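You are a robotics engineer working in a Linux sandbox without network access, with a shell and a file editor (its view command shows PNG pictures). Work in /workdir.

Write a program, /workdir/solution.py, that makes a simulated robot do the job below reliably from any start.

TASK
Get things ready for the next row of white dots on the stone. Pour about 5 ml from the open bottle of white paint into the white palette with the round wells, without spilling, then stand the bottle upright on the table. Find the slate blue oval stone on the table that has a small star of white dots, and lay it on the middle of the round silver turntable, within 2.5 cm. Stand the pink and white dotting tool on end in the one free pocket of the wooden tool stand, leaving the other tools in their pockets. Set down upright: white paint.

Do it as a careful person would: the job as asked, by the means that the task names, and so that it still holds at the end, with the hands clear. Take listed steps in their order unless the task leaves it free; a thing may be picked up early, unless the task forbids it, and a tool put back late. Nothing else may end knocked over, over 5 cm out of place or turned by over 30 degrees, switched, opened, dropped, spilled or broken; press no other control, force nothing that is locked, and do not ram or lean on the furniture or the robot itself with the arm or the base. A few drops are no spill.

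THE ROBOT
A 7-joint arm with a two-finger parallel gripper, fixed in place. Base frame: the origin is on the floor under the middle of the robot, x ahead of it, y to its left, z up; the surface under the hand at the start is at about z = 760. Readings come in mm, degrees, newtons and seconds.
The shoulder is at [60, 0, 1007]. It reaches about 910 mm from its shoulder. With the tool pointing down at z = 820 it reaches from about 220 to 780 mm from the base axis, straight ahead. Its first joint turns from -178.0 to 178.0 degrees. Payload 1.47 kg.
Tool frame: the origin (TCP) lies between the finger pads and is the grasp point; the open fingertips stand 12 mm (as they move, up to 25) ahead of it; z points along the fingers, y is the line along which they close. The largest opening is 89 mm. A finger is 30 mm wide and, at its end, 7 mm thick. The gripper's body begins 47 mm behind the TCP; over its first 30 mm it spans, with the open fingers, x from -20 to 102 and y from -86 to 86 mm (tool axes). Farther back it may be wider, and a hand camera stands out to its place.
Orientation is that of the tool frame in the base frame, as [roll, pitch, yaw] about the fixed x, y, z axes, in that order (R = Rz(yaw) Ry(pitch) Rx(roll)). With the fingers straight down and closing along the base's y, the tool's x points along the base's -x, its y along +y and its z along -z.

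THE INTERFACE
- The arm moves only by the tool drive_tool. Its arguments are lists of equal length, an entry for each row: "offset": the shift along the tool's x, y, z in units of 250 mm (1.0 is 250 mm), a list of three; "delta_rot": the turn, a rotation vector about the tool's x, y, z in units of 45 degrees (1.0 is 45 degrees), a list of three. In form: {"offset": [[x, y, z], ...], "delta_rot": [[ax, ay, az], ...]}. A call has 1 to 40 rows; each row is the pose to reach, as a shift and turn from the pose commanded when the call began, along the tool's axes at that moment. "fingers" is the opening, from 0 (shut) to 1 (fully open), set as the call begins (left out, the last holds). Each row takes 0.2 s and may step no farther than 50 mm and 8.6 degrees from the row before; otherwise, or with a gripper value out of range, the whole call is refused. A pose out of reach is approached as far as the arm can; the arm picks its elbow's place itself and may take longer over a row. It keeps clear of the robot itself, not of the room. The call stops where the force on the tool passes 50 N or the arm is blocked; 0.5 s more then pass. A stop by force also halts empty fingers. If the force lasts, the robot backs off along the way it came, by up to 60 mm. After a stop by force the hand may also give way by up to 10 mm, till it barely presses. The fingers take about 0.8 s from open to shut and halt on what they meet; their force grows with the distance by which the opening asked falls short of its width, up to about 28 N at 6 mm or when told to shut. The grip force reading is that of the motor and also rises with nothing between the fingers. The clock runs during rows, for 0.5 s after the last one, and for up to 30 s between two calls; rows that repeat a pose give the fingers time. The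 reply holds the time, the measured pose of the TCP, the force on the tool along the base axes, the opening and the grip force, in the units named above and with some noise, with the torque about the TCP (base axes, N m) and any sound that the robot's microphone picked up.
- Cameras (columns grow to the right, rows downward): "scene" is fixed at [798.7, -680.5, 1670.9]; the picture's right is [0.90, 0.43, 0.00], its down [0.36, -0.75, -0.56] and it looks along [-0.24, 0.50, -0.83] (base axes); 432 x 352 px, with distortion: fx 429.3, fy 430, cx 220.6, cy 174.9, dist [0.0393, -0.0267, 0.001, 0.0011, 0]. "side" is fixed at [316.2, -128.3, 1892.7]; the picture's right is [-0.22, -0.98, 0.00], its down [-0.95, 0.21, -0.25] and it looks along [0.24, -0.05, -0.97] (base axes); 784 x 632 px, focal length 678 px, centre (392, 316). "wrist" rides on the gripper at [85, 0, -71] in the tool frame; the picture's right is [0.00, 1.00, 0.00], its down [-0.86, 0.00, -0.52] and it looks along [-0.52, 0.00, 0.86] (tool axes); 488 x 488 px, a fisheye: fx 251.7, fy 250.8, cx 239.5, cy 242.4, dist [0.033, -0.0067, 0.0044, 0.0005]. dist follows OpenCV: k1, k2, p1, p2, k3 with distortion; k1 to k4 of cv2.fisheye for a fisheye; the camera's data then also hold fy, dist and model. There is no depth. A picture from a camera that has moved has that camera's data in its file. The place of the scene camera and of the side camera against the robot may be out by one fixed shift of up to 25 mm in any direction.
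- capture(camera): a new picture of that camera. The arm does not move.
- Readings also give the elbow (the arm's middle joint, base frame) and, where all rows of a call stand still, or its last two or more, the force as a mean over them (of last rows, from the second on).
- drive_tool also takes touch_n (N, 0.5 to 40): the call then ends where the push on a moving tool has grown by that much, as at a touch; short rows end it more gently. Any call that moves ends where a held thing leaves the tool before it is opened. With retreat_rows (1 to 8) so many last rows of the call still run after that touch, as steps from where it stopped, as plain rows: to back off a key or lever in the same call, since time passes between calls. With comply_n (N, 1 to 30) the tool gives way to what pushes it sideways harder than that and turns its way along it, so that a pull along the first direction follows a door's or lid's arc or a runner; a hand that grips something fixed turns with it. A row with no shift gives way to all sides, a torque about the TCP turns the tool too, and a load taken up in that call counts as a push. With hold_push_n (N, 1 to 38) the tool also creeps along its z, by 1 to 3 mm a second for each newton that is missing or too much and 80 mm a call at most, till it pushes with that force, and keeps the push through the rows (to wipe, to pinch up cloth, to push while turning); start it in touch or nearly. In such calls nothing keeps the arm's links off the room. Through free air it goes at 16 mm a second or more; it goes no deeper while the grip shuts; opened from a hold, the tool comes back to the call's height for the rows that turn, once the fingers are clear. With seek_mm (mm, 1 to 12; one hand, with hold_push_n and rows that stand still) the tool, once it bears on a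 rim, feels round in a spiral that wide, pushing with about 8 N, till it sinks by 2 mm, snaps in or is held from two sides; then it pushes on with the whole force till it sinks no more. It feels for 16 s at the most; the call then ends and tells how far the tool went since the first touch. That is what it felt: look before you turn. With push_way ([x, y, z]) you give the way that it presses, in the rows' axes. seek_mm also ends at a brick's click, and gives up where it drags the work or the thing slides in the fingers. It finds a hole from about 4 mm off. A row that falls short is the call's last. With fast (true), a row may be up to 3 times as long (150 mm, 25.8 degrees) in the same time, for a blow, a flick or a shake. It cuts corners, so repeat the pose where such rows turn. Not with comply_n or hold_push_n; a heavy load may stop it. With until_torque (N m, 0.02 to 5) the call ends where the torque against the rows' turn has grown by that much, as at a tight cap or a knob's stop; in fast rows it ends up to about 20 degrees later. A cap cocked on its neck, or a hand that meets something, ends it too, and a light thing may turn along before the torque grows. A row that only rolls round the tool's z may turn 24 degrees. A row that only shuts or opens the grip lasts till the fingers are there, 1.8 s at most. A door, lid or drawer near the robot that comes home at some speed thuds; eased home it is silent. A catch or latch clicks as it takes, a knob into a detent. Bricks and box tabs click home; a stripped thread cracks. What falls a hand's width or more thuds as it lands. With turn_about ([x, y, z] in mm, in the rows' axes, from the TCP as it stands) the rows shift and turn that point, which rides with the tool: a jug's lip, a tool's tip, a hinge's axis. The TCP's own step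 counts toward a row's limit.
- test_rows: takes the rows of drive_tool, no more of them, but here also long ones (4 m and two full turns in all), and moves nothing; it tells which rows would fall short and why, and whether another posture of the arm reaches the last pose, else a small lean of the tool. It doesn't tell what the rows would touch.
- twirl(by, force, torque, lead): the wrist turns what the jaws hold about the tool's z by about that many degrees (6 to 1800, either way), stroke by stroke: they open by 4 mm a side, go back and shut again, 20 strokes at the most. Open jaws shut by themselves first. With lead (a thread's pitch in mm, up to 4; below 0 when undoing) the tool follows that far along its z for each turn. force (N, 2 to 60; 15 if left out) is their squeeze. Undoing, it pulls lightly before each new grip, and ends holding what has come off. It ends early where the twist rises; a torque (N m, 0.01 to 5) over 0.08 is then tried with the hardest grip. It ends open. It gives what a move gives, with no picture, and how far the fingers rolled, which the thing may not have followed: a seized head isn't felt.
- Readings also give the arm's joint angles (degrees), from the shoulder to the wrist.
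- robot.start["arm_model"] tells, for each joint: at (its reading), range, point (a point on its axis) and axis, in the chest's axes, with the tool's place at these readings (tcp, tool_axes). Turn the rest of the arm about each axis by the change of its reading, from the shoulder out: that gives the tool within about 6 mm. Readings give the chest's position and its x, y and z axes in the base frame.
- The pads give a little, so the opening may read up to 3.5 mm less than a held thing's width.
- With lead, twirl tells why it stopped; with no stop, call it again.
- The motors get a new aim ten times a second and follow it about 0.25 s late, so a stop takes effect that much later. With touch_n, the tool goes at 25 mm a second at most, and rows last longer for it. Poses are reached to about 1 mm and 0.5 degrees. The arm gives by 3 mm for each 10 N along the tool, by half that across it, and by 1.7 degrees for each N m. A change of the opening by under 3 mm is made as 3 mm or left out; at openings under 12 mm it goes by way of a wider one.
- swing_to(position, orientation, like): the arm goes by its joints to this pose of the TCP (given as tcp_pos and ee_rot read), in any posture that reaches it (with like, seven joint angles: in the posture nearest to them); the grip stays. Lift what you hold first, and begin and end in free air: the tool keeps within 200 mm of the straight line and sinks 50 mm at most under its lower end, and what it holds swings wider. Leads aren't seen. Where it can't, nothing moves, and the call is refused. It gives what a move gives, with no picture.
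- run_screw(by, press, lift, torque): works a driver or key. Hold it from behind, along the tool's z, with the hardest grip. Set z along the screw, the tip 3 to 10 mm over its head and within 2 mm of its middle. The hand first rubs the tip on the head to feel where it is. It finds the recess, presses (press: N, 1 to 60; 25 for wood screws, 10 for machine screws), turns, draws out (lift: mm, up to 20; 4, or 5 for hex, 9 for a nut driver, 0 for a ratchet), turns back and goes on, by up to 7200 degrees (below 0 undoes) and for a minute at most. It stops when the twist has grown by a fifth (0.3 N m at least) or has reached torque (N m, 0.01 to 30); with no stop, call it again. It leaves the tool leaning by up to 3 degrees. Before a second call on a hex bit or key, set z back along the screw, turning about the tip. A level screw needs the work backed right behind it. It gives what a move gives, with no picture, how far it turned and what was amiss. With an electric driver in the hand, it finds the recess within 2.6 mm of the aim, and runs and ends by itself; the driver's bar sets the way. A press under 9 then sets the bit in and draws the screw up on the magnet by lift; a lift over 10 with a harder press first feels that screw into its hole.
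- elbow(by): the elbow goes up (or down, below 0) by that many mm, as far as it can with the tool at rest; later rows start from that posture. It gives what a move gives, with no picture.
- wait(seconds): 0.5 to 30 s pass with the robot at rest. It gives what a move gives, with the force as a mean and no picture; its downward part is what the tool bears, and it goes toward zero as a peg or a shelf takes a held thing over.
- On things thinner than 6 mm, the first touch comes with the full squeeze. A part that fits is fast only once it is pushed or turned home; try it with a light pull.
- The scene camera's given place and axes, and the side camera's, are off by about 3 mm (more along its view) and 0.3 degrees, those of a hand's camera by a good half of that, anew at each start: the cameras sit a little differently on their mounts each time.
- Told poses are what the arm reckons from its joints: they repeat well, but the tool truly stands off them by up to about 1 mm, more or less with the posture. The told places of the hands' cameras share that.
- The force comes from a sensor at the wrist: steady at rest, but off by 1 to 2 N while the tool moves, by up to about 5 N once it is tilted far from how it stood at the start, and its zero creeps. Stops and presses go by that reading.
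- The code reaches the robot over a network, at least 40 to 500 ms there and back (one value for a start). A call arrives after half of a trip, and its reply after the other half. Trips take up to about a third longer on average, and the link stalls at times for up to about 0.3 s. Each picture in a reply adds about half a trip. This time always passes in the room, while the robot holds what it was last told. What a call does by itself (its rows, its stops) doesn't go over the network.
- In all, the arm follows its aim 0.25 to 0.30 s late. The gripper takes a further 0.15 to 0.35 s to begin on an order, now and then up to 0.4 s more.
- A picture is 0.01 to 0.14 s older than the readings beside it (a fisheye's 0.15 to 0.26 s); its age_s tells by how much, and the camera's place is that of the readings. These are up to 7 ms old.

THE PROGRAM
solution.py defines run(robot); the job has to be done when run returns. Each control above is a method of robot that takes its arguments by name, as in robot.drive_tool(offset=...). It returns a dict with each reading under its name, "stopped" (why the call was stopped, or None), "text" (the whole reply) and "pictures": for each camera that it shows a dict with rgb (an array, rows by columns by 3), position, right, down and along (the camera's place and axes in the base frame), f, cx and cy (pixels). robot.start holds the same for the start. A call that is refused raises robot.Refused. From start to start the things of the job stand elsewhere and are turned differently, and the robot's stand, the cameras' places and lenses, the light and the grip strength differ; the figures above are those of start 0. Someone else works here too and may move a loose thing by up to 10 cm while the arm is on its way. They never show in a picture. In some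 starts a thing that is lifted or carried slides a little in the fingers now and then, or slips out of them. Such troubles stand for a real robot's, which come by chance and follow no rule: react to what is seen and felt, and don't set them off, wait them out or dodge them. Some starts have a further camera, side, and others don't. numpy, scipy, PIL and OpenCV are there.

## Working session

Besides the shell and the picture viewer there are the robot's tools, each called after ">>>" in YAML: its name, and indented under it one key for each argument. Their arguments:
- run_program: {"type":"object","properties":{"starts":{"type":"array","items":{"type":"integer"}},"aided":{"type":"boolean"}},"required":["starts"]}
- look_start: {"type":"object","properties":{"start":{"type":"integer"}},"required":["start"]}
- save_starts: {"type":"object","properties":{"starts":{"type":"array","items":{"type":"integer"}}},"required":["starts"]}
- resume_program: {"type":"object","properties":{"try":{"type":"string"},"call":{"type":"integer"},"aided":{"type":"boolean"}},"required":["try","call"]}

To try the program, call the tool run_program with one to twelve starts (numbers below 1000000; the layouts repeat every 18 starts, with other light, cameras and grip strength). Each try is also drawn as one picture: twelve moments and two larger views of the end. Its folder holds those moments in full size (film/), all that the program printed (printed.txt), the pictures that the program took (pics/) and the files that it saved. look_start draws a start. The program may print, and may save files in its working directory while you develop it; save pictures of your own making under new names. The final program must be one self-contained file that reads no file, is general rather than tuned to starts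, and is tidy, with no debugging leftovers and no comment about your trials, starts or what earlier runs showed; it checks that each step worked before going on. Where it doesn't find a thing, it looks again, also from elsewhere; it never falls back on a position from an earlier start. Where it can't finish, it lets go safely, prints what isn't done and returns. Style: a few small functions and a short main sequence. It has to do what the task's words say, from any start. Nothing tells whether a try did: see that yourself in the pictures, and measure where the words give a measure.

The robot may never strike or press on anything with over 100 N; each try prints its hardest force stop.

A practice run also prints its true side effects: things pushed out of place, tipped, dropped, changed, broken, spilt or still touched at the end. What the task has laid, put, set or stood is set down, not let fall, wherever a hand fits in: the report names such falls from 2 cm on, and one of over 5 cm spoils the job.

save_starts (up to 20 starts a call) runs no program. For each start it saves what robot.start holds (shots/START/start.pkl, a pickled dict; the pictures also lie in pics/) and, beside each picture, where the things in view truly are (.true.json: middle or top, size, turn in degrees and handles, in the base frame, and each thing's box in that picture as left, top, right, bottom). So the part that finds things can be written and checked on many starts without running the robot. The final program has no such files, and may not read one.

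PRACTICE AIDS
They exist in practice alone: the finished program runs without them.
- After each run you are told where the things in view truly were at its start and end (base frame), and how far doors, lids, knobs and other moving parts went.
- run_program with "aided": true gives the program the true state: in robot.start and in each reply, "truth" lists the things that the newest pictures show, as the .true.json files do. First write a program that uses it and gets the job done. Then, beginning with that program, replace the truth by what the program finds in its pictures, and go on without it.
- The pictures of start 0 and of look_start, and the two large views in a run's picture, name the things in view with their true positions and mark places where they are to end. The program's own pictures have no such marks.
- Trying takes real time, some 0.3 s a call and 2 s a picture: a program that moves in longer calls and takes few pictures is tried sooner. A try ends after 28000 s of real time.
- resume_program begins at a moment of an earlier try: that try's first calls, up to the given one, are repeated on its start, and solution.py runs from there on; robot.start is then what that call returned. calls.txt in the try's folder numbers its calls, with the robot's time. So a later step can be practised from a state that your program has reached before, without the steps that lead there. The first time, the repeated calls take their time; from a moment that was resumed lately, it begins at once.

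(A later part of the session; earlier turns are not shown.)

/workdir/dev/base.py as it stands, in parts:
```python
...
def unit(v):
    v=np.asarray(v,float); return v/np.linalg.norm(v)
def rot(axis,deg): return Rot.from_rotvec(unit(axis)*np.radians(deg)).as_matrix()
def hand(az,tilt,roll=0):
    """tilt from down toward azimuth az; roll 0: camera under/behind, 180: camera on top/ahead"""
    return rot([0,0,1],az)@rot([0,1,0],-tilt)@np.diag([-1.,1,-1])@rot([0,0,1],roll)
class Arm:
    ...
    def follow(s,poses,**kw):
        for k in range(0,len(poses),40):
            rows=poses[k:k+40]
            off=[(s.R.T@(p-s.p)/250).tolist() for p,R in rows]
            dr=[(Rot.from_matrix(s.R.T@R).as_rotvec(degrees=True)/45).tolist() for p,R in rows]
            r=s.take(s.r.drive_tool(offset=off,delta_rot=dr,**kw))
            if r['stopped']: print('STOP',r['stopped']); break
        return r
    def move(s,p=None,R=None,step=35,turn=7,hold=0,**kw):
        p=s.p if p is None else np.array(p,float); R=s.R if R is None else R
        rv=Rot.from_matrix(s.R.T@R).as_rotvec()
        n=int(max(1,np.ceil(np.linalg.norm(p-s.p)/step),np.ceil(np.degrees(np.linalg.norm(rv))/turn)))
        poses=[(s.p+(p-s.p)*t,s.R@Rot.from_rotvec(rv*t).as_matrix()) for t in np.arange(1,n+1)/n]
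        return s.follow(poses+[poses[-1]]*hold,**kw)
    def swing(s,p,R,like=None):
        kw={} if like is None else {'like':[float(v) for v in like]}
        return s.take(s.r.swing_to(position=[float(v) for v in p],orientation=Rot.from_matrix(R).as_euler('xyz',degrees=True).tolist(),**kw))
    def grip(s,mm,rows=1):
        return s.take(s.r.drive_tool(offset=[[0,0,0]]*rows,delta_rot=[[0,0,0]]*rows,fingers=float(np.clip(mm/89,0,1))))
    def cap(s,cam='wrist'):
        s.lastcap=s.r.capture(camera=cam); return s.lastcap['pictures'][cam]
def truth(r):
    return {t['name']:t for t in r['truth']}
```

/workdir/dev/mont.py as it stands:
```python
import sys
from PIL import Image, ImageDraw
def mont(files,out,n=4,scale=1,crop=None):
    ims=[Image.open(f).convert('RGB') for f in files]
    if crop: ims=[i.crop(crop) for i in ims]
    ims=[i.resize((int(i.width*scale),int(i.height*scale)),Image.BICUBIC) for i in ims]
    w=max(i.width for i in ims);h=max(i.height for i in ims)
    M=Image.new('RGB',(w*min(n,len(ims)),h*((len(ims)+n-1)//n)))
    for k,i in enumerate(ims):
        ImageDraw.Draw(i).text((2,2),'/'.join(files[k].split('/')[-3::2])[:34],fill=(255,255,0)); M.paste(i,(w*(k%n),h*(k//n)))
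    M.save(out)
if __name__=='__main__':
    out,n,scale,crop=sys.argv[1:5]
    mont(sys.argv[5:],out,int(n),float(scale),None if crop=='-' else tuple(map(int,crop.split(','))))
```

View /workdir/v/a.png

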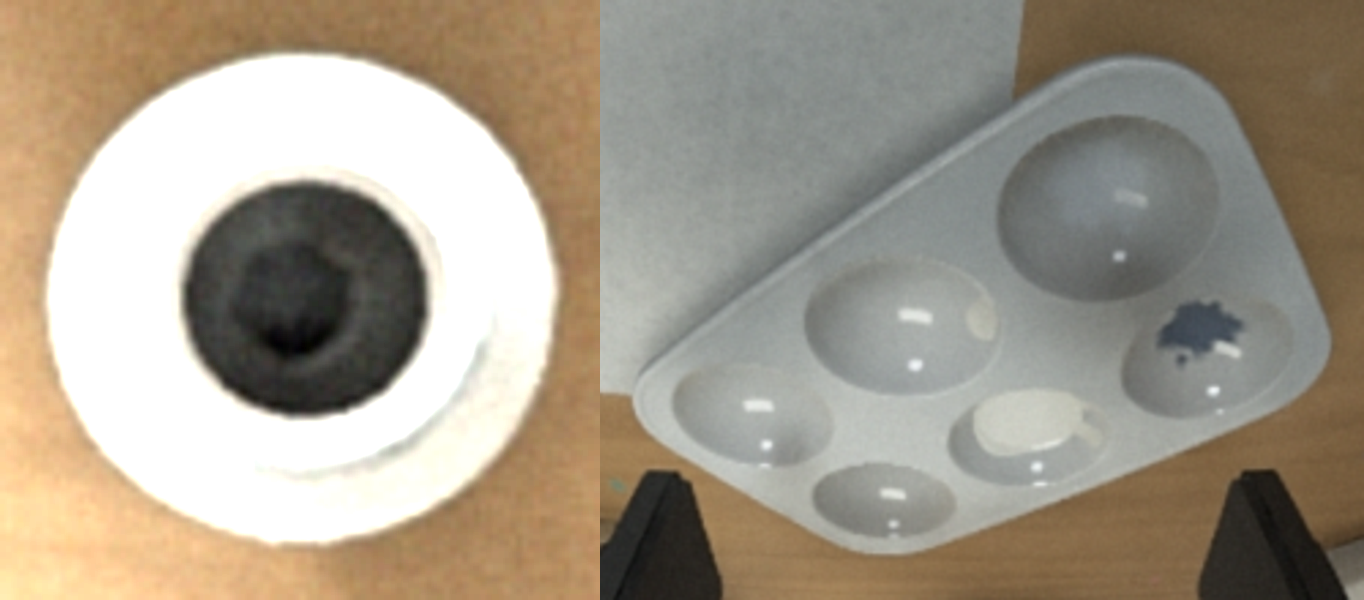

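```bash
cd /workdir; cat > dev/kin.py <<'EOF'
class Kin:
    def __init__(s,start):
        m=start['arm_model']; c=np.array(start['chest position'])
        s.at=np.array(m['at']); s.lo,s.hi=np.array(m['range']).T
        s.pt=np.array(m['point'])+c; s.ax=np.array([unit(v) for v in m['axis']])
        s.tcp=np.array(m['tcp'])+c; s.R0=Rot.from_matrix(np.array(m['tool_axes']).T).as_matrix()
    def fk(s,q):
        R=np.eye(3); t=np.zeros(3); P=[];A=[]
        Rs=Rot.from_rotvec(s.ax*np.radians(q-s.at)[:,None]).as_matrix()
        for p,a,Rj in zip(s.pt,s.ax,Rs):
            P.append(R@p+t); A.append(R@a)
            t=t+R@(p-Rj@p); R=R@Rj
        return R@s.tcp+t,R@s.R0,np.array(P),np.array(A)
    def ik(s,p,R,q,iters=60,pull=0.3):
        q=np.array(q,float)
        for i in range(iters):
            t,Rt,P,A=s.fk(q)
            e=np.r_[(p-t)/300,Rot.from_matrix(R@Rt.T).as_rotvec()]
            J=np.r_[np.cross(A,t-P).T/300,A.T]
            Ji=J.T@np.linalg.inv(J@J.T+1e-3*np.eye(6))
            g=np.zeros(7); g[2]=-np.radians(q[2])*pull*(i<iters-15)
            d=Ji@e+(np.eye(7)-Ji@J)@g
            d*=min(1,0.4/max(1e-9,np.abs(d).max()))
            q=np.clip(q+np.degrees(d),s.lo+3,s.hi-3)
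            if np.abs(d).max()<1e-4: break
        return q,np.linalg.norm(e)*300
    def solve(s,p,R):
        out=[]
        az=np.degrees(np.arctan2(p[1],p[0]-60))
        for q5 in (0,-90,90):
            for q7 in (-120,0,120):
                q,e=s.ik(np.array(p,float),R,[az,10,0,80,q5,60,q7])
                if e<1 and not any(np.abs(q-o).max()<10 for o in out): out.append(q)
        return out
EOF
cat > dev/t1.py <<'EOF'
exec(open('dev/base.py').read()); exec(open('dev/kin.py').read())
np.set_printoptions(precision=0,suppress=True,linewidth=150)
s=pickle.load(open('shots/10/start.pkl','rb')); k=Kin(s)
print(k.fk(np.array(s['joint angles']))[:2])
print(k.fk(np.zeros(7)))
for az in range(-180,180,30):
    for q in k.solve([362,393,820],hand(az,65,180)): print(az,q,k.fk(q)[2][[3,4,6]].ravel())
print()
for p,R in (([912,92,900],hand(0,45)),([753,144,765],hand(4,45,180)),([753,144,765],hand(4,35,180)),([912,92,900],hand(0,55))):
    print([ (q,k.fk(q)[2][4]) for q in k.solve(p,R)])
EOF
python3 dev/t1.py
```

```text
(array([ 440.,  -40., 1061.]), array([[-1.,  0.,  0.],
       [ 0.,  1.,  0.],
       [-0.,  0., -1.]]))
(array([ -41.,    0., 1889.]), array([[-1., -0.,  0.],
       [ 0., -1.,  0.],
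       [ 0.,  0.,  1.]]), array([[  60.,    0., 1007.],
       [  60.,    0., 1007.],
       [  60.,    0., 1300.],
       [ 113.,    0., 1300.],
       [  35.,    0., 1643.],
       [  35.,    0., 1643.],
       [ -41.,    0., 1740.]]), array([[ 0.,  0.,  1.],
       [ 0.,  1.,  0.],
       [ 0., -0.,  1.],
       [ 0.,  1., -0.],
       [ 0.,  0.,  1.],
       [ 0.,  1.,  0.],
       [ 0.,  0.,  1.]]))
-180 [  35.   61.    0.   62.   35.  113. -148.] [ 290.  163. 1105.  558.  353.  983.  498.  393.  883.]
-90 [ 66.  76.  -0.  34. -29. 129. 150.] [ 182.  271. 1029.  324.  589.  984.  362.  529.  883.]
-90 [ 67.  89.   0.  10. -33. 139. 143.] [177. 269. 958. 317. 591. 979. 362. 529. 883.]
-90 [-111. -109.    1.   31.  125.  156.  119.] [167. 274. 963. 295. 601. 957. 362. 529. 883.]
-60 [ 73.  51.   0.  81. -42. 100. 146.] [ 137.  249. 1152.  227.  542.  982.  294.  511.  883.]
-30 [ 76.  34.   0. 111. -63.  78. 146.] [ 109.  203. 1219.  170.  455.  981.  244.  461.  883.]
-30 [-75. -79. 126.  69. 172. -67. -69.] [  23.  295. 1031.  194.  572.  899.  244.  461.  883.]
-30 [ -36. -113.   92.  112.   52.   69.   71.] [-126.  201.  891.  123.  448.  902.  244.  461.  883.]
0 [ -20. -113.  106.  134.   80.   38.   42.] [-171.  138.  879.  114.  342.  873.  226.  393.  883.]
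0 [ 73.  21.   0. 133. -93.  60. 152.] [ 105.  149. 1261.  167.  357.  985.  226.  393.  883.]
30 [ 72.  39.   0. 146.  41. -68.   3.] [ 128.  214. 1203.  143.  261.  856.  244.  325.  883.]
30 [ -37. -113.   94.  150.  -35.  -55.  138.] [-123.  203.  889.  214.  249.  976.  244.  325.  883.]
30 [  62.   13.    0.  146. -139.   48.  165.] [ 114.  104. 1281.  205.  279.  991.  244.  325.  883.]
30 [-32. -77. 109. 136. 172.  15. -84.] [-159.  196. 1054.  128.  345.  917.  244.  325.  883.]
60 [ 45.  38.  -0. 151. -14. -74.  -2.] [ 216.  158. 1206.  231.  173.  855.  294.  275.  883.]
90 [  36.   16.   -0.  141.  114.   53. -157.] [ 167.   79. 1273.  332.  199.  988.  362.  257.  883.]
90 [ 24.  42.  -0. 134. -68. -64.   5.] [ 273.   97. 1191.  368.  137.  856.  362.  257.  883.]
120 [  29.   27.   -0.  123.   76.   69. -148.] [ 219.   88. 1243.  425.  203.  983.  430.  275.  883.]
120 [ 131. -113.  -99.  124.  -62.   52.  -60.] [ 275. -165.  885.  425.  152.  890.  430.  275.  883.]
120 [ 165.  -76. -120.   90. -172.  -47.   73.] [ 353.  -29. 1052.  541.  227.  904.  430.  275.  883.]
150 [  30.   42.   -0.   97.   51.   89. -145.] [ 265.  117. 1189.  511.  257.  981.  480.  325.  883.]

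[(array([   6.,   63.,    0.,   51.,  -13.,   22., -164.]), array([ 686.,   71., 1023.]))]
[(array([ 19.,  51.,  -0., 100.,  35., -18., -23.]), array([527., 158., 890.])), (array([ 22.,  50.,  -8., 103.,  17., -17.,  -3.]), array([525., 132., 886.])), (array([ 25.,  51., -15., 104.,  -0., -17.,  16.]), array([529., 107., 888.])), (array([  23.,   55.,  -15.,   72., -172.,   -9., -172.]), array([631., 146., 993.])), (array([   7.,   50.,   -0.,   86., -115.,    2.,  117.]), array([608.,  66., 964.])), (array([  25.,   55.,  -12.,   73.,  160.,   -9., -143.]), array([619., 180., 983.])), (array([ 16.,  51.,   4.,  98.,  44., -19., -34.]), array([531., 171., 895.]))]
[(array([ 23.,  48., -11.,  99.,  10.,  -1.,   4.]), array([550., 125., 924.])), (array([ 17.,  48.,  -8.,  98., -17.,  -0.,  26.]), array([558.,  97., 928.])), (array([ 11.,  48.,  -3.,  96., -40.,   2.,  45.]), array([571.,  78., 936.])), (array([  7.,  48.,   2.,  95., -50.,   4.,  52.]), array([578.,  72., 940.])), (array([  14.,   65.,    2.,   51.,  164.,  -31., -158.]), array([ 667.,  166., 1008.])), (array([ 25.,  49., -12.,  98.,  22.,  -0.,  -6.]), array([549., 137., 924.]))]
[(array([   5.,   62.,   -1.,   59.,  -34.,    5., -143.]), array([675.,  46., 992.])), (array([ 20.,  64., -20.,  60.,  29.,   5., 172.]), array([667., 103., 980.])), (array([  11.,   61.,   -9.,   61.,  -12.,    3., -158.]), array([669.,  64., 984.]))]
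```

```bash
cd /workdir; cat > dev/e2.py <<'EOF'
def run(robot):
    a=Arm(robot); T=truth(robot.start); k=Kin(robot.start)
    b=np.array(T['white paint bottle']['centre']); P=T['paint palette']; pal=np.array(P['centre'])
    G=70
    az=np.degrees(np.arctan2(b[1],b[0]-60))-90
    R=hand(az,G,180); g=b+[0,0,5]
    pre=g-R[:,2]*70+[0,0,120]
    q,e=k.ik(pre,R,[az+110,30,0,100,-60,80,140]); print(q,e)
    a.swing(pre,R,q); a.cap()
    a.move(g-R[:,2]*70,R); a.cap()
    print(robot.wait(seconds=2)['mean force'])
    a.move(g,R,step=15); a.cap()
    r=a.grip(0,5); print(r['opening'],r['gripper_force'])
    a.move(g+[0,0,100],R,step=15); a.cap(); print(robot.wait(seconds=2)['mean force'])
    Rg=hand(0,G,180)
    well=pal+rot([0,0,1],P['yaw'])@[20.5,-41,0]
    psi=np.degrees(np.arctan2(well[1],well[0]-60))-90
    def pose(tau,h):
        B=rot([0,0,1],psi)@rot([0,1,0],tau)
        lip=np.array([well[0],well[1],772+h])-rot([0,0,1],psi)@[4,0,0]
        return lip-B@[7,0,45],B@Rg
    a.move(*pose(0,150),step=20)
    a.follow([pose(t,150-t*1.8) for t in np.arange(4,41,4)])
    a.cap()
    for t in range(45,111,5):
        a.move(*pose(t,max(25,100*np.cos(np.radians(t))+5)),step=10,turn=2.5)
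        r=robot.wait(seconds=2); print(t,r['clock'],r['mean force'],a.q); a.cap()
    a.cap('side');a.cap('scene')
    a.follow([pose(t,max(25,100*np.cos(np.radians(t))+20)) for t in np.arange(105,-1,-5)])
    a.move(*pose(0,150),step=20); a.cap()
    a.move(g+[0,0,100],R,step=15); print(robot.wait(seconds=2)['mean force'])
    a.move(g+[0,0,.5],R,step=15); a.grip(89,5)
    a.move(g-R[:,2]*70,R); a.move(pre,R)
    a.move(pal+[0,0,120],hand(psi,0,180)); a.cap()
    a.move(pal+[0,0,60],hand(psi,0,180)); a.cap()
EOF
cat dev/base.py dev/kin.py dev/e2.py > solution.py
```

```text
(no output)
```

>>> run_program:
  starts: [10]
  aided: true

```text
start 10: the program ran to its end; ended at 105 s after 71 calls; force stops 0; side effects: spilled 29 ml or g; something was spilt; picture: runs/004_start10/film.png
truly, at the start (base frame, mm): white paint bottle middle [362.0, 393.0, 810.0], turned -125.0 degrees; paint palette middle [553.0, 381.0, 767.0], turned 21.0 degrees; craft table top [620.0, 250.0, 760.0], turned -90.0 degrees; slate blue oval stone middle [553.0, 149.0, 770.0], turned -87.0 degrees; turntable top top [580.0, -20.0, 793.0], turned -90.0 degrees; pink and white dotting tool middle [703.0, 194.0, 766.0], turned 4.0 degrees; free tool stand pocket top [862.0, 142.0, 768.0], turned -90.0 degrees; turntable plate middle [580.0, -20.0, 788.0], turned to -0.0 degrees (shut 0.0, open 360.0); painting turntable middle [580.0, -20.0, 770.0], turned -90.0 degrees; black round stone middle [550.0, -180.0, 770.0], turned -82.0 degrees; cotton swab middle [641.0, 65.0, 762.0], turned -100.0 degrees; cotton swab middle [663.0, 65.0, 762.0], turned -93.0 degrees; teal oval stone middle [545.0, -280.0, 769.0], turned -10.0 degrees; cotton swab middle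 [685.0, 65.0, 762.0], turned -86.0 degrees; varnish brush middle [625.0, -250.0, 765.0], turned 91.0 degrees; rinsing water cup middle [750.0, 15.0, 798.0], turned -90.0 degrees
truly, at the end (base frame, mm): white paint bottle middle [356.0, 398.0, 810.0], turned -120.0 degrees; paint palette middle [547.0, 392.0, 767.0], turned 32.0 degrees; craft table top [620.0, 250.0, 760.0], turned -90.0 degrees; slate blue oval stone middle [553.0, 150.0, 770.0], turned -87.0 degrees; turntable top top [580.0, -20.0, 793.0], turned -90.0 degrees; pink and white dotting tool middle [702.0, 199.0, 766.0], turned 5.0 degrees; free tool stand pocket top [862.0, 142.0, 768.0], turned -90.0 degrees; blue paint pot middle [610.0, 500.0, 774.0], turned -90.0 degrees; paper towel middle [637.0, 263.0, 761.0], its own corners [[504.0, 404.0, 763.0], [489.0, 132.0, 760.0], [769.0, 116.0, 760.0], [783.0, 396.0, 760.0]], 100% lying open; paint bottle cap middle [410.0, 500.0, 767.0], turned -90.0 degrees; small mixing cup middle [545.0, 595.0, 780.0], turned -90.0 degrees; pink pot lid middle [650.0, 585.0, 784.0], turned -90.0 degrees; pink paint pot middle [650.0, 585.0, 773.0], turned -90.0 degrees; blue paint bottle middle [750.0, 540.0, 810.0], turned -105.0 degrees; paint bottle cap middle [750.0, 540.0, 856.0], turned -105.0 degrees; wooden stirring stick middle [603.0, 670.0, 761.0], turned -94.0 degrees
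truly, parts that move: turntable plate turns from 0 (shut) to 360 (open) degrees: -0 at the start, -0 to -0 on the way, -0 at the end
[ 8.47346820e+01  3.16449129e+01  2.81903498e-02  9.36940621e+01
 -5.43835133e+01  1.02222186e+02  1.35140812e+02] 1.9309884692697445e-05
[-0.41, 0.3, 0.07]
33.9 27.9
[-0.26, 0.23, -0.6]
45 29.1 [-0.36, 0.02, 3.3] [ 42.5  45.5   4.   77.  -30.   66.6 116.4]
50 33.0 [0.04, -0.12, -0.59] [ 39.7  44.4   5.9  79.  -27.   63.3 114. ]
55 36.9 [-0.01, -0.17, -0.59] [ 36.6  43.7   8.1  80.  -23.3  61.2 111. ]
60 40.6 [0.09, -0.01, -0.47] [ 33.5  42.9  10.   82.1 -20.   58.2 108.3]
65 44.5 [0.2, -0.1, -0.64] [ 30.5  43.5  12.3  81.7 -16.   57.3 105.2]
70 48.4 [0.1, -0.1, -0.58] [ 26.9  43.   14.7  84.1 -12.4  54.3 101.4]
75 52.4 [0.27, 0.18, 0.26] [23.7 44.  17.2 84.1 -8.6 53.4 97.6]
80 56.2 [-0.14, -0.85, 6.85] [18.8 44.8 21.5 84.2 -6.3 53.  94.5]
85 60.2 [0.28, -0.95, 6.61] [15.6 45.5 24.1 84.5 -2.6 52.8 91. ]
90 64.1 [0.15, -0.11, -0.82] [12.2 46.3 26.8 85.   1.2 52.7 87.3]
95 68.0 [0.17, -0.24, -0.84] [ 8.9 47.3 29.4 84.2  4.7 53.9 83.7]
100 71.9 [0.08, -0.18, -0.57] [ 5.9 49.1 31.8 82.7  8.1 56.3 80.3]
105 75.6 [0.04, -0.09, -0.69] [ 3.  50.6 33.9 82.1 11.  57.2 77.1]
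110 79.5 [0.1, -0.03, -0.76] [ 0.4 52.5 36.  81.2 13.9 59.1 74.3]
[-0.24, 0.12, -0.18]
```

```bash
cd /workdir; ls runs/004_start10/pics/*wrist.png | wc -l; python3 dev/mont.py v/a.png 5 0.8 - $(ls runs/004_start10/pics/*wrist.png | tail -n +3)
```

```text
23
```

View /workdir/v/a.png

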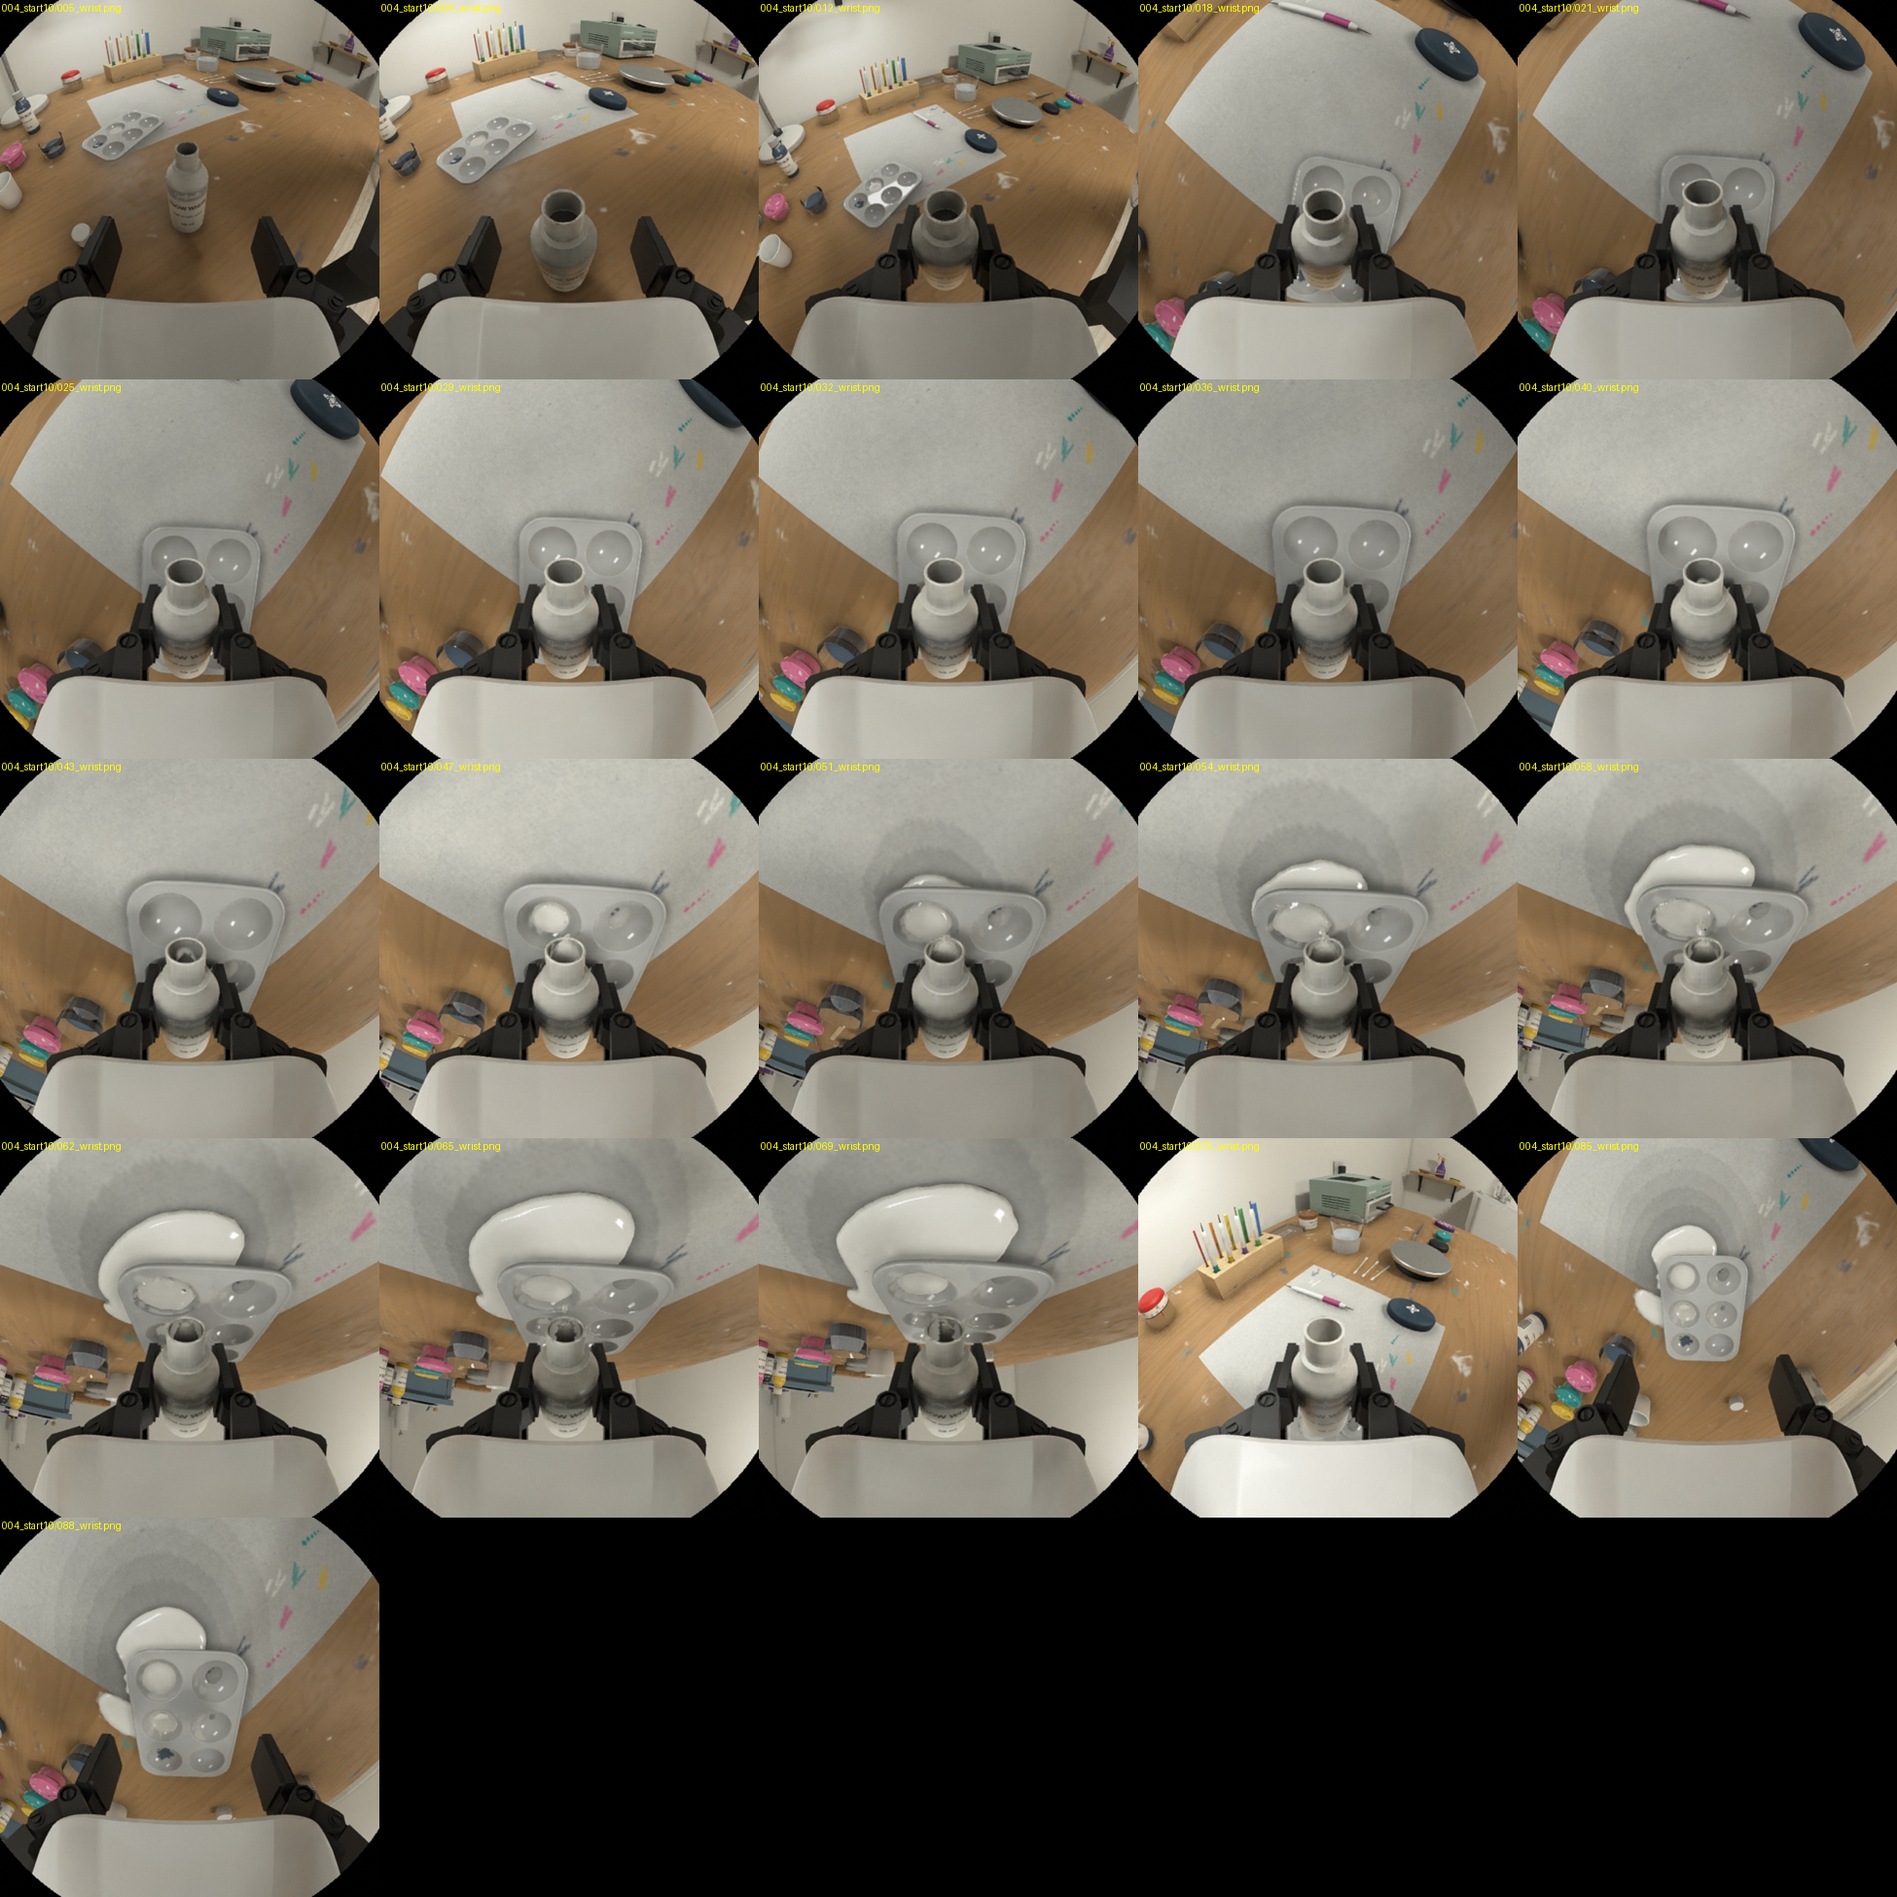

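View /workdir/runs/004_start10/film.png

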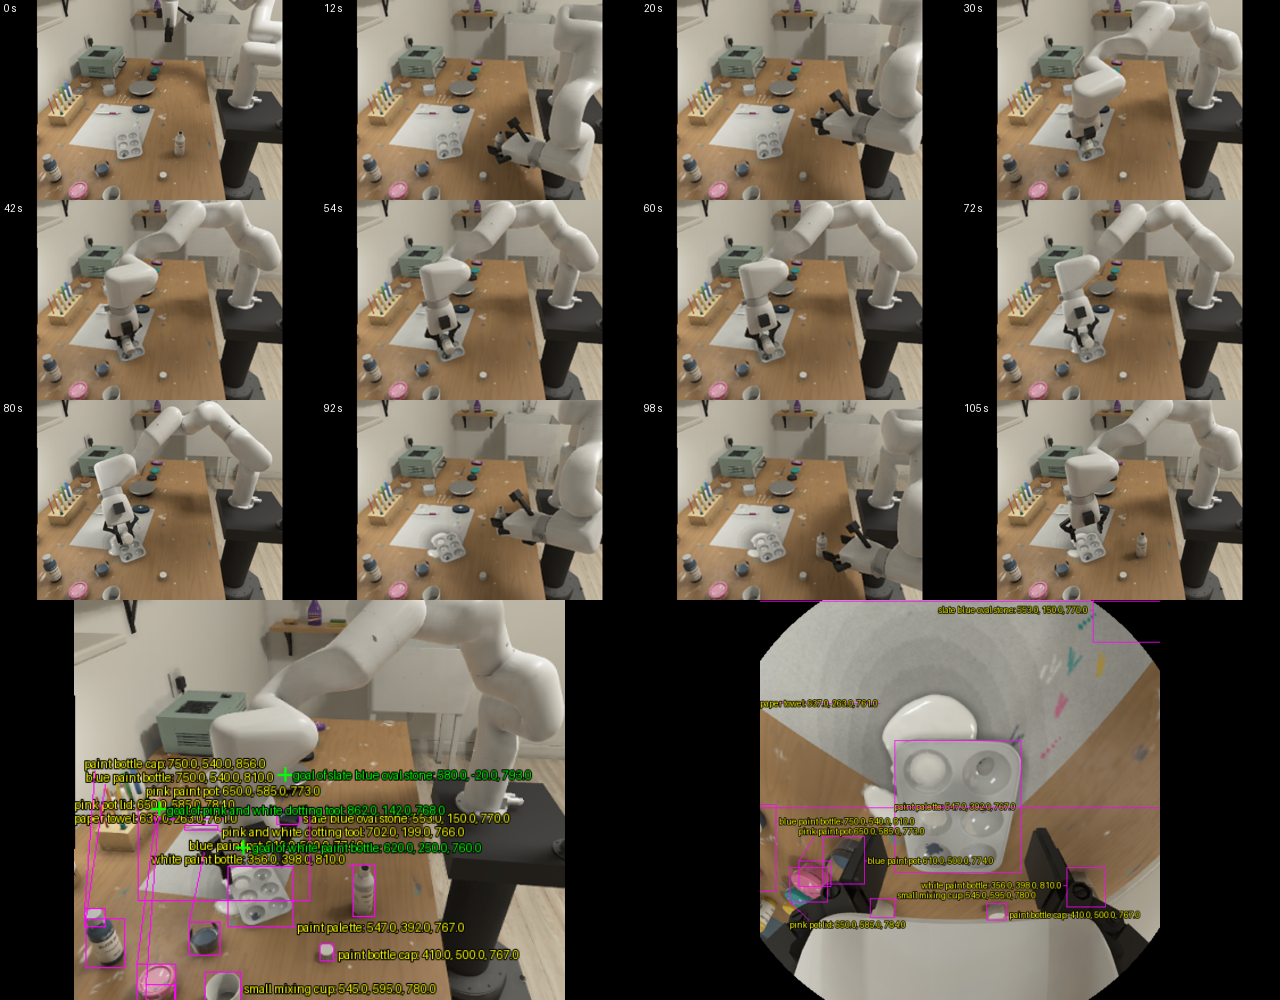

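```bash
cd /workdir; d=runs/004_start10/pics; python3 dev/mont.py v/a.png 4 2.4 140,130,340,310 $d/036_wrist.png $d/040_wrist.png $d/043_wrist.png $d/047_wrist.png $d/051_wrist.png $d/054_wrist.png $d/058_wrist.png $d/088_wrist.png
```

```text
(no output)
```

View /workdir/v/a.png

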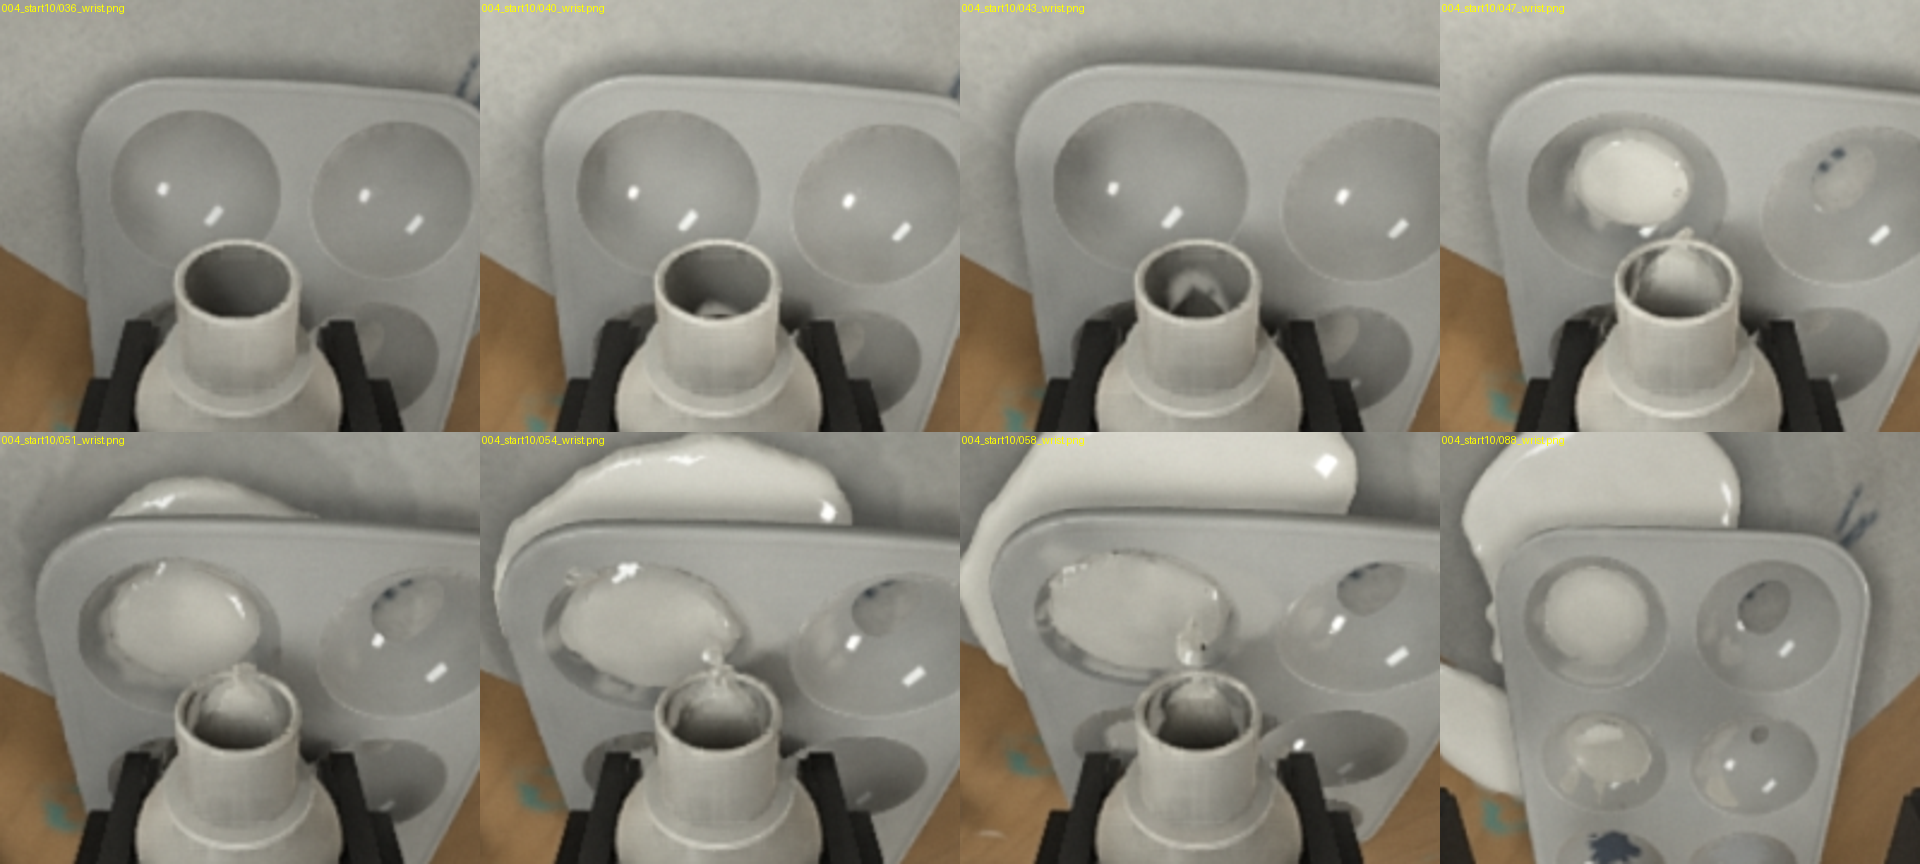

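```bash
cd /workdir; cat > dev/e2.py <<'EOF'
def run(robot):
    a=Arm(robot); T=truth(robot.start); k=Kin(robot.start)
    b=np.array(T['white paint bottle']['centre']); P=T['paint palette']; pal=np.array(P['centre'])
    G=70
    az=np.degrees(np.arctan2(b[1],b[0]-60))-90
    R=hand(az,G,180); g=b+[0,0,5]-R[:,2]*5
    pre=g-R[:,2]*70+[0,0,120]
    q,e=k.ik(pre,R,[az+110,30,0,100,-60,80,140])
    a.swing(pre,R,q)
    a.move(g-R[:,2]*70,R)
    a.move(g,R,step=15)
    r=a.grip(0,5); print(r['opening'],r['gripper_force'])
    a.move(g+[0,0,100],R,step=15); a.cap(); print(robot.wait(seconds=2)['mean force'])
    Rg=hand(0,G,180)
    well=pal+rot([0,0,1],P['yaw'])@[20.5,-41,0]
    psi=np.degrees(np.arctan2(well[1],well[0]-60))-90
    def pose(tau,h=0):
        B=rot([0,0,1],psi)@rot([0,1,0],tau); c,s=np.cos(np.radians(tau)),np.sin(np.radians(tau))
        h+=max(100*c+10*s,40*c+16*s)+7
        lip=np.array([well[0],well[1],772+h])-rot([0,0,1],psi)@[2,0,0]
        return lip-B@[7,0,45]-B@Rg[:,2]*5,B@Rg
    a.move(*pose(0,40),step=20)
    a.follow([pose(t,40-t*.6) for t in np.arange(3,61,3)])
    a.cap()
    for t in [64,68,70,72,74]+list(range(75,89)):
        a.move(*pose(t),step=10,turn=1)
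        r=robot.wait(seconds=2.5); print(t,r['clock'],r['mean force'],a.p,a.last['ee_rot']); a.cap()
    a.cap('side');a.cap('scene')
    a.follow([pose(t,(88-t)*.4) for t in np.arange(85,-1,-5)])
    a.move(*pose(0,40),step=20)
    a.move(g+[0,0,100],R,step=15); print(robot.wait(seconds=2)['mean force'])
    a.move(g+[0,0,.5],R,step=15); a.grip(89,5)
    a.move(g-R[:,2]*70,R); a.move(pre,R)
    a.move(well+[0,0,120],hand(psi,0,180)); a.cap()
    a.move(well-rot([0,0,1],psi)@[60,0,-40],hand(psi,15,180)); a.cap()
EOF
cat dev/base.py dev/kin.py dev/e2.py > solution.py
```

```text
(no output)
```

>>> run_program:
  starts: [10]
  aided: true

```text
start 10: the program ran to its end; ended at 129 s after 81 calls; force stops 0; side effects: spilled 3 ml or g; something was spilt; picture: runs/005_start10/film.png
truly, at the start (base frame, mm): white paint bottle middle [362.0, 393.0, 810.0], turned -125.0 degrees; paint palette middle [553.0, 381.0, 767.0], turned 21.0 degrees; craft table top [620.0, 250.0, 760.0], turned -90.0 degrees; slate blue oval stone middle [553.0, 149.0, 770.0], turned -87.0 degrees; turntable top top [580.0, -20.0, 793.0], turned -90.0 degrees; pink and white dotting tool middle [703.0, 194.0, 766.0], turned 4.0 degrees; free tool stand pocket top [862.0, 142.0, 768.0], turned -90.0 degrees; turntable plate middle [580.0, -20.0, 788.0], turned to -0.0 degrees (shut 0.0, open 360.0); painting turntable middle [580.0, -20.0, 770.0], turned -90.0 degrees; black round stone middle [550.0, -180.0, 770.0], turned -82.0 degrees; cotton swab middle [641.0, 65.0, 762.0], turned -100.0 degrees; cotton swab middle [663.0, 65.0, 762.0], turned -93.0 degrees; teal oval stone middle [545.0, -280.0, 769.0], turned -10.0 degrees; cotton swab middle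 [685.0, 65.0, 762.0], turned -86.0 degrees; varnish brush middle [625.0, -250.0, 765.0], turned 91.0 degrees; rinsing water cup middle [750.0, 15.0, 798.0], turned -90.0 degrees
truly, at the end (base frame, mm): white paint bottle middle [361.0, 394.0, 810.0], turned -124.0 degrees; paint palette middle [553.0, 381.0, 767.0], turned 21.0 degrees; craft table top [620.0, 250.0, 760.0], turned -90.0 degrees; slate blue oval stone middle [553.0, 149.0, 770.0], turned -87.0 degrees; pink and white dotting tool middle [703.0, 194.0, 766.0], turned 4.0 degrees; free tool stand pocket top [862.0, 142.0, 768.0], turned -90.0 degrees; blue paint pot middle [610.0, 500.0, 774.0], turned -90.0 degrees; paper towel middle [638.0, 262.0, 760.0], its own corners [[507.0, 410.0, 760.0], [490.0, 131.0, 760.0], [769.0, 113.0, 760.0], [787.0, 393.0, 760.0]], 100% lying open; paint bottle cap middle [410.0, 500.0, 767.0], turned -90.0 degrees; small mixing cup middle [545.0, 595.0, 780.0], turned -90.0 degrees; pink pot lid middle [650.0, 585.0, 784.0], turned -90.0 degrees; pink paint pot middle [650.0, 585.0, 773.0], turned -90.0 degrees; blue paint bottle middle [750.0, 540.0, 810.0], turned -105.0 degrees; paint bottle cap middle [750.0, 540.0, 856.0], turned -105.0 degrees; wooden stirring stick middle [603.0, 670.0, 761.0], turned -94.0 degrees; teal pot lid middle [665.0, 660.0, 784.0], turned -90.0 degrees
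truly, parts that move: turntable plate turns from 0 (shut) to 360 (open) degrees: -0 at the start, -0 to -0 on the way, -0 at the end
33.9 27.6
[-0.33, 0.35, -0.62]
64 29.8 [0.07, 0.04, -0.55] [562.2 388.5 822. ] [179.8, -5.7, -56.5]
68 34.4 [0.09, 0.02, -0.64] [560.5 389.1 821.1] [-179.9, -2.3, -56.5]
70 38.8 [0.17, -0.17, -0.52] [561.1 388.5 818.3] [179.8, 0.1, -56.3]
72 43.0 [0.01, -0.16, -0.55] [560.5 389.7 817.4] [-179.8, 2.0, -56.3]
74 47.4 [0.06, -0.03, -0.61] [561.6 388.7 815.9] [179.9, 4.0, -56.4]
75 51.6 [0.07, -0.18, -0.69] [560.2 388.8 814.2] [-179.7, 4.8, -56.4]
76 55.9 [0.11, 0.01, -0.73] [560.7 389.2 813.7] [179.8, 6.1, -56.4]
77 59.9 [-0.04, -0.04, -0.78] [561.7 389.3 813.2] [179.8, 7.2, -56.4]
78 63.9 [-0.01, -0.14, -0.87] [560.4 389.3 811.8] [-179.8, 7.8, -56.3]
79 68.1 [0.06, -0.22, -0.99] [561.4 388.7 811.8] [-179.9, 9.2, -56.3]
80 72.1 [0.04, -0.26, -0.89] [560.9 389.1 809.8] [179.8, 9.9, -56.8]
81 76.3 [0.13, -0.16, -0.99] [561.3 388.2 808.7] [-180.0, 11.2, -56.4]
82 80.4 [0.0, -0.27, -0.81] [561.2 389.  808.4] [-179.8, 11.6, -55.9]
83 84.6 [0.08, -0.23, -0.95] [560.7 389.  808. ] [179.8, 13.1, -56.6]
84 88.6 [0.23, -0.23, -0.9] [560.9 388.5 806.5] [-179.8, 14.1, -56.5]
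85 92.6 [0.03, -0.21, -0.83] [561.8 388.  805.9] [-180.0, 15.1, -56.5]
86 96.6 [-0.03, -0.1, -0.99] [561.2 388.9 806.7] [179.7, 15.8, -56.6]
87 100.8 [0.01, -0.17, -0.78] [562.  387.6 806.6] [179.9, 17.1, -56.1]
88 104.9 [0.04, -0.14, -0.88] [560.6 388.4 806.6] [-179.6, 17.9, -56.4]
[-0.42, 0.14, -0.59]
```

```bash
cd /workdir; d=$(ls -d runs/*|tail -1); python3 dev/mont.py v/a.png 6 1.6 140,110,340,310 $(ls $d/pics/*wrist.png | tail -n +3)
```

```text
(no output)
```

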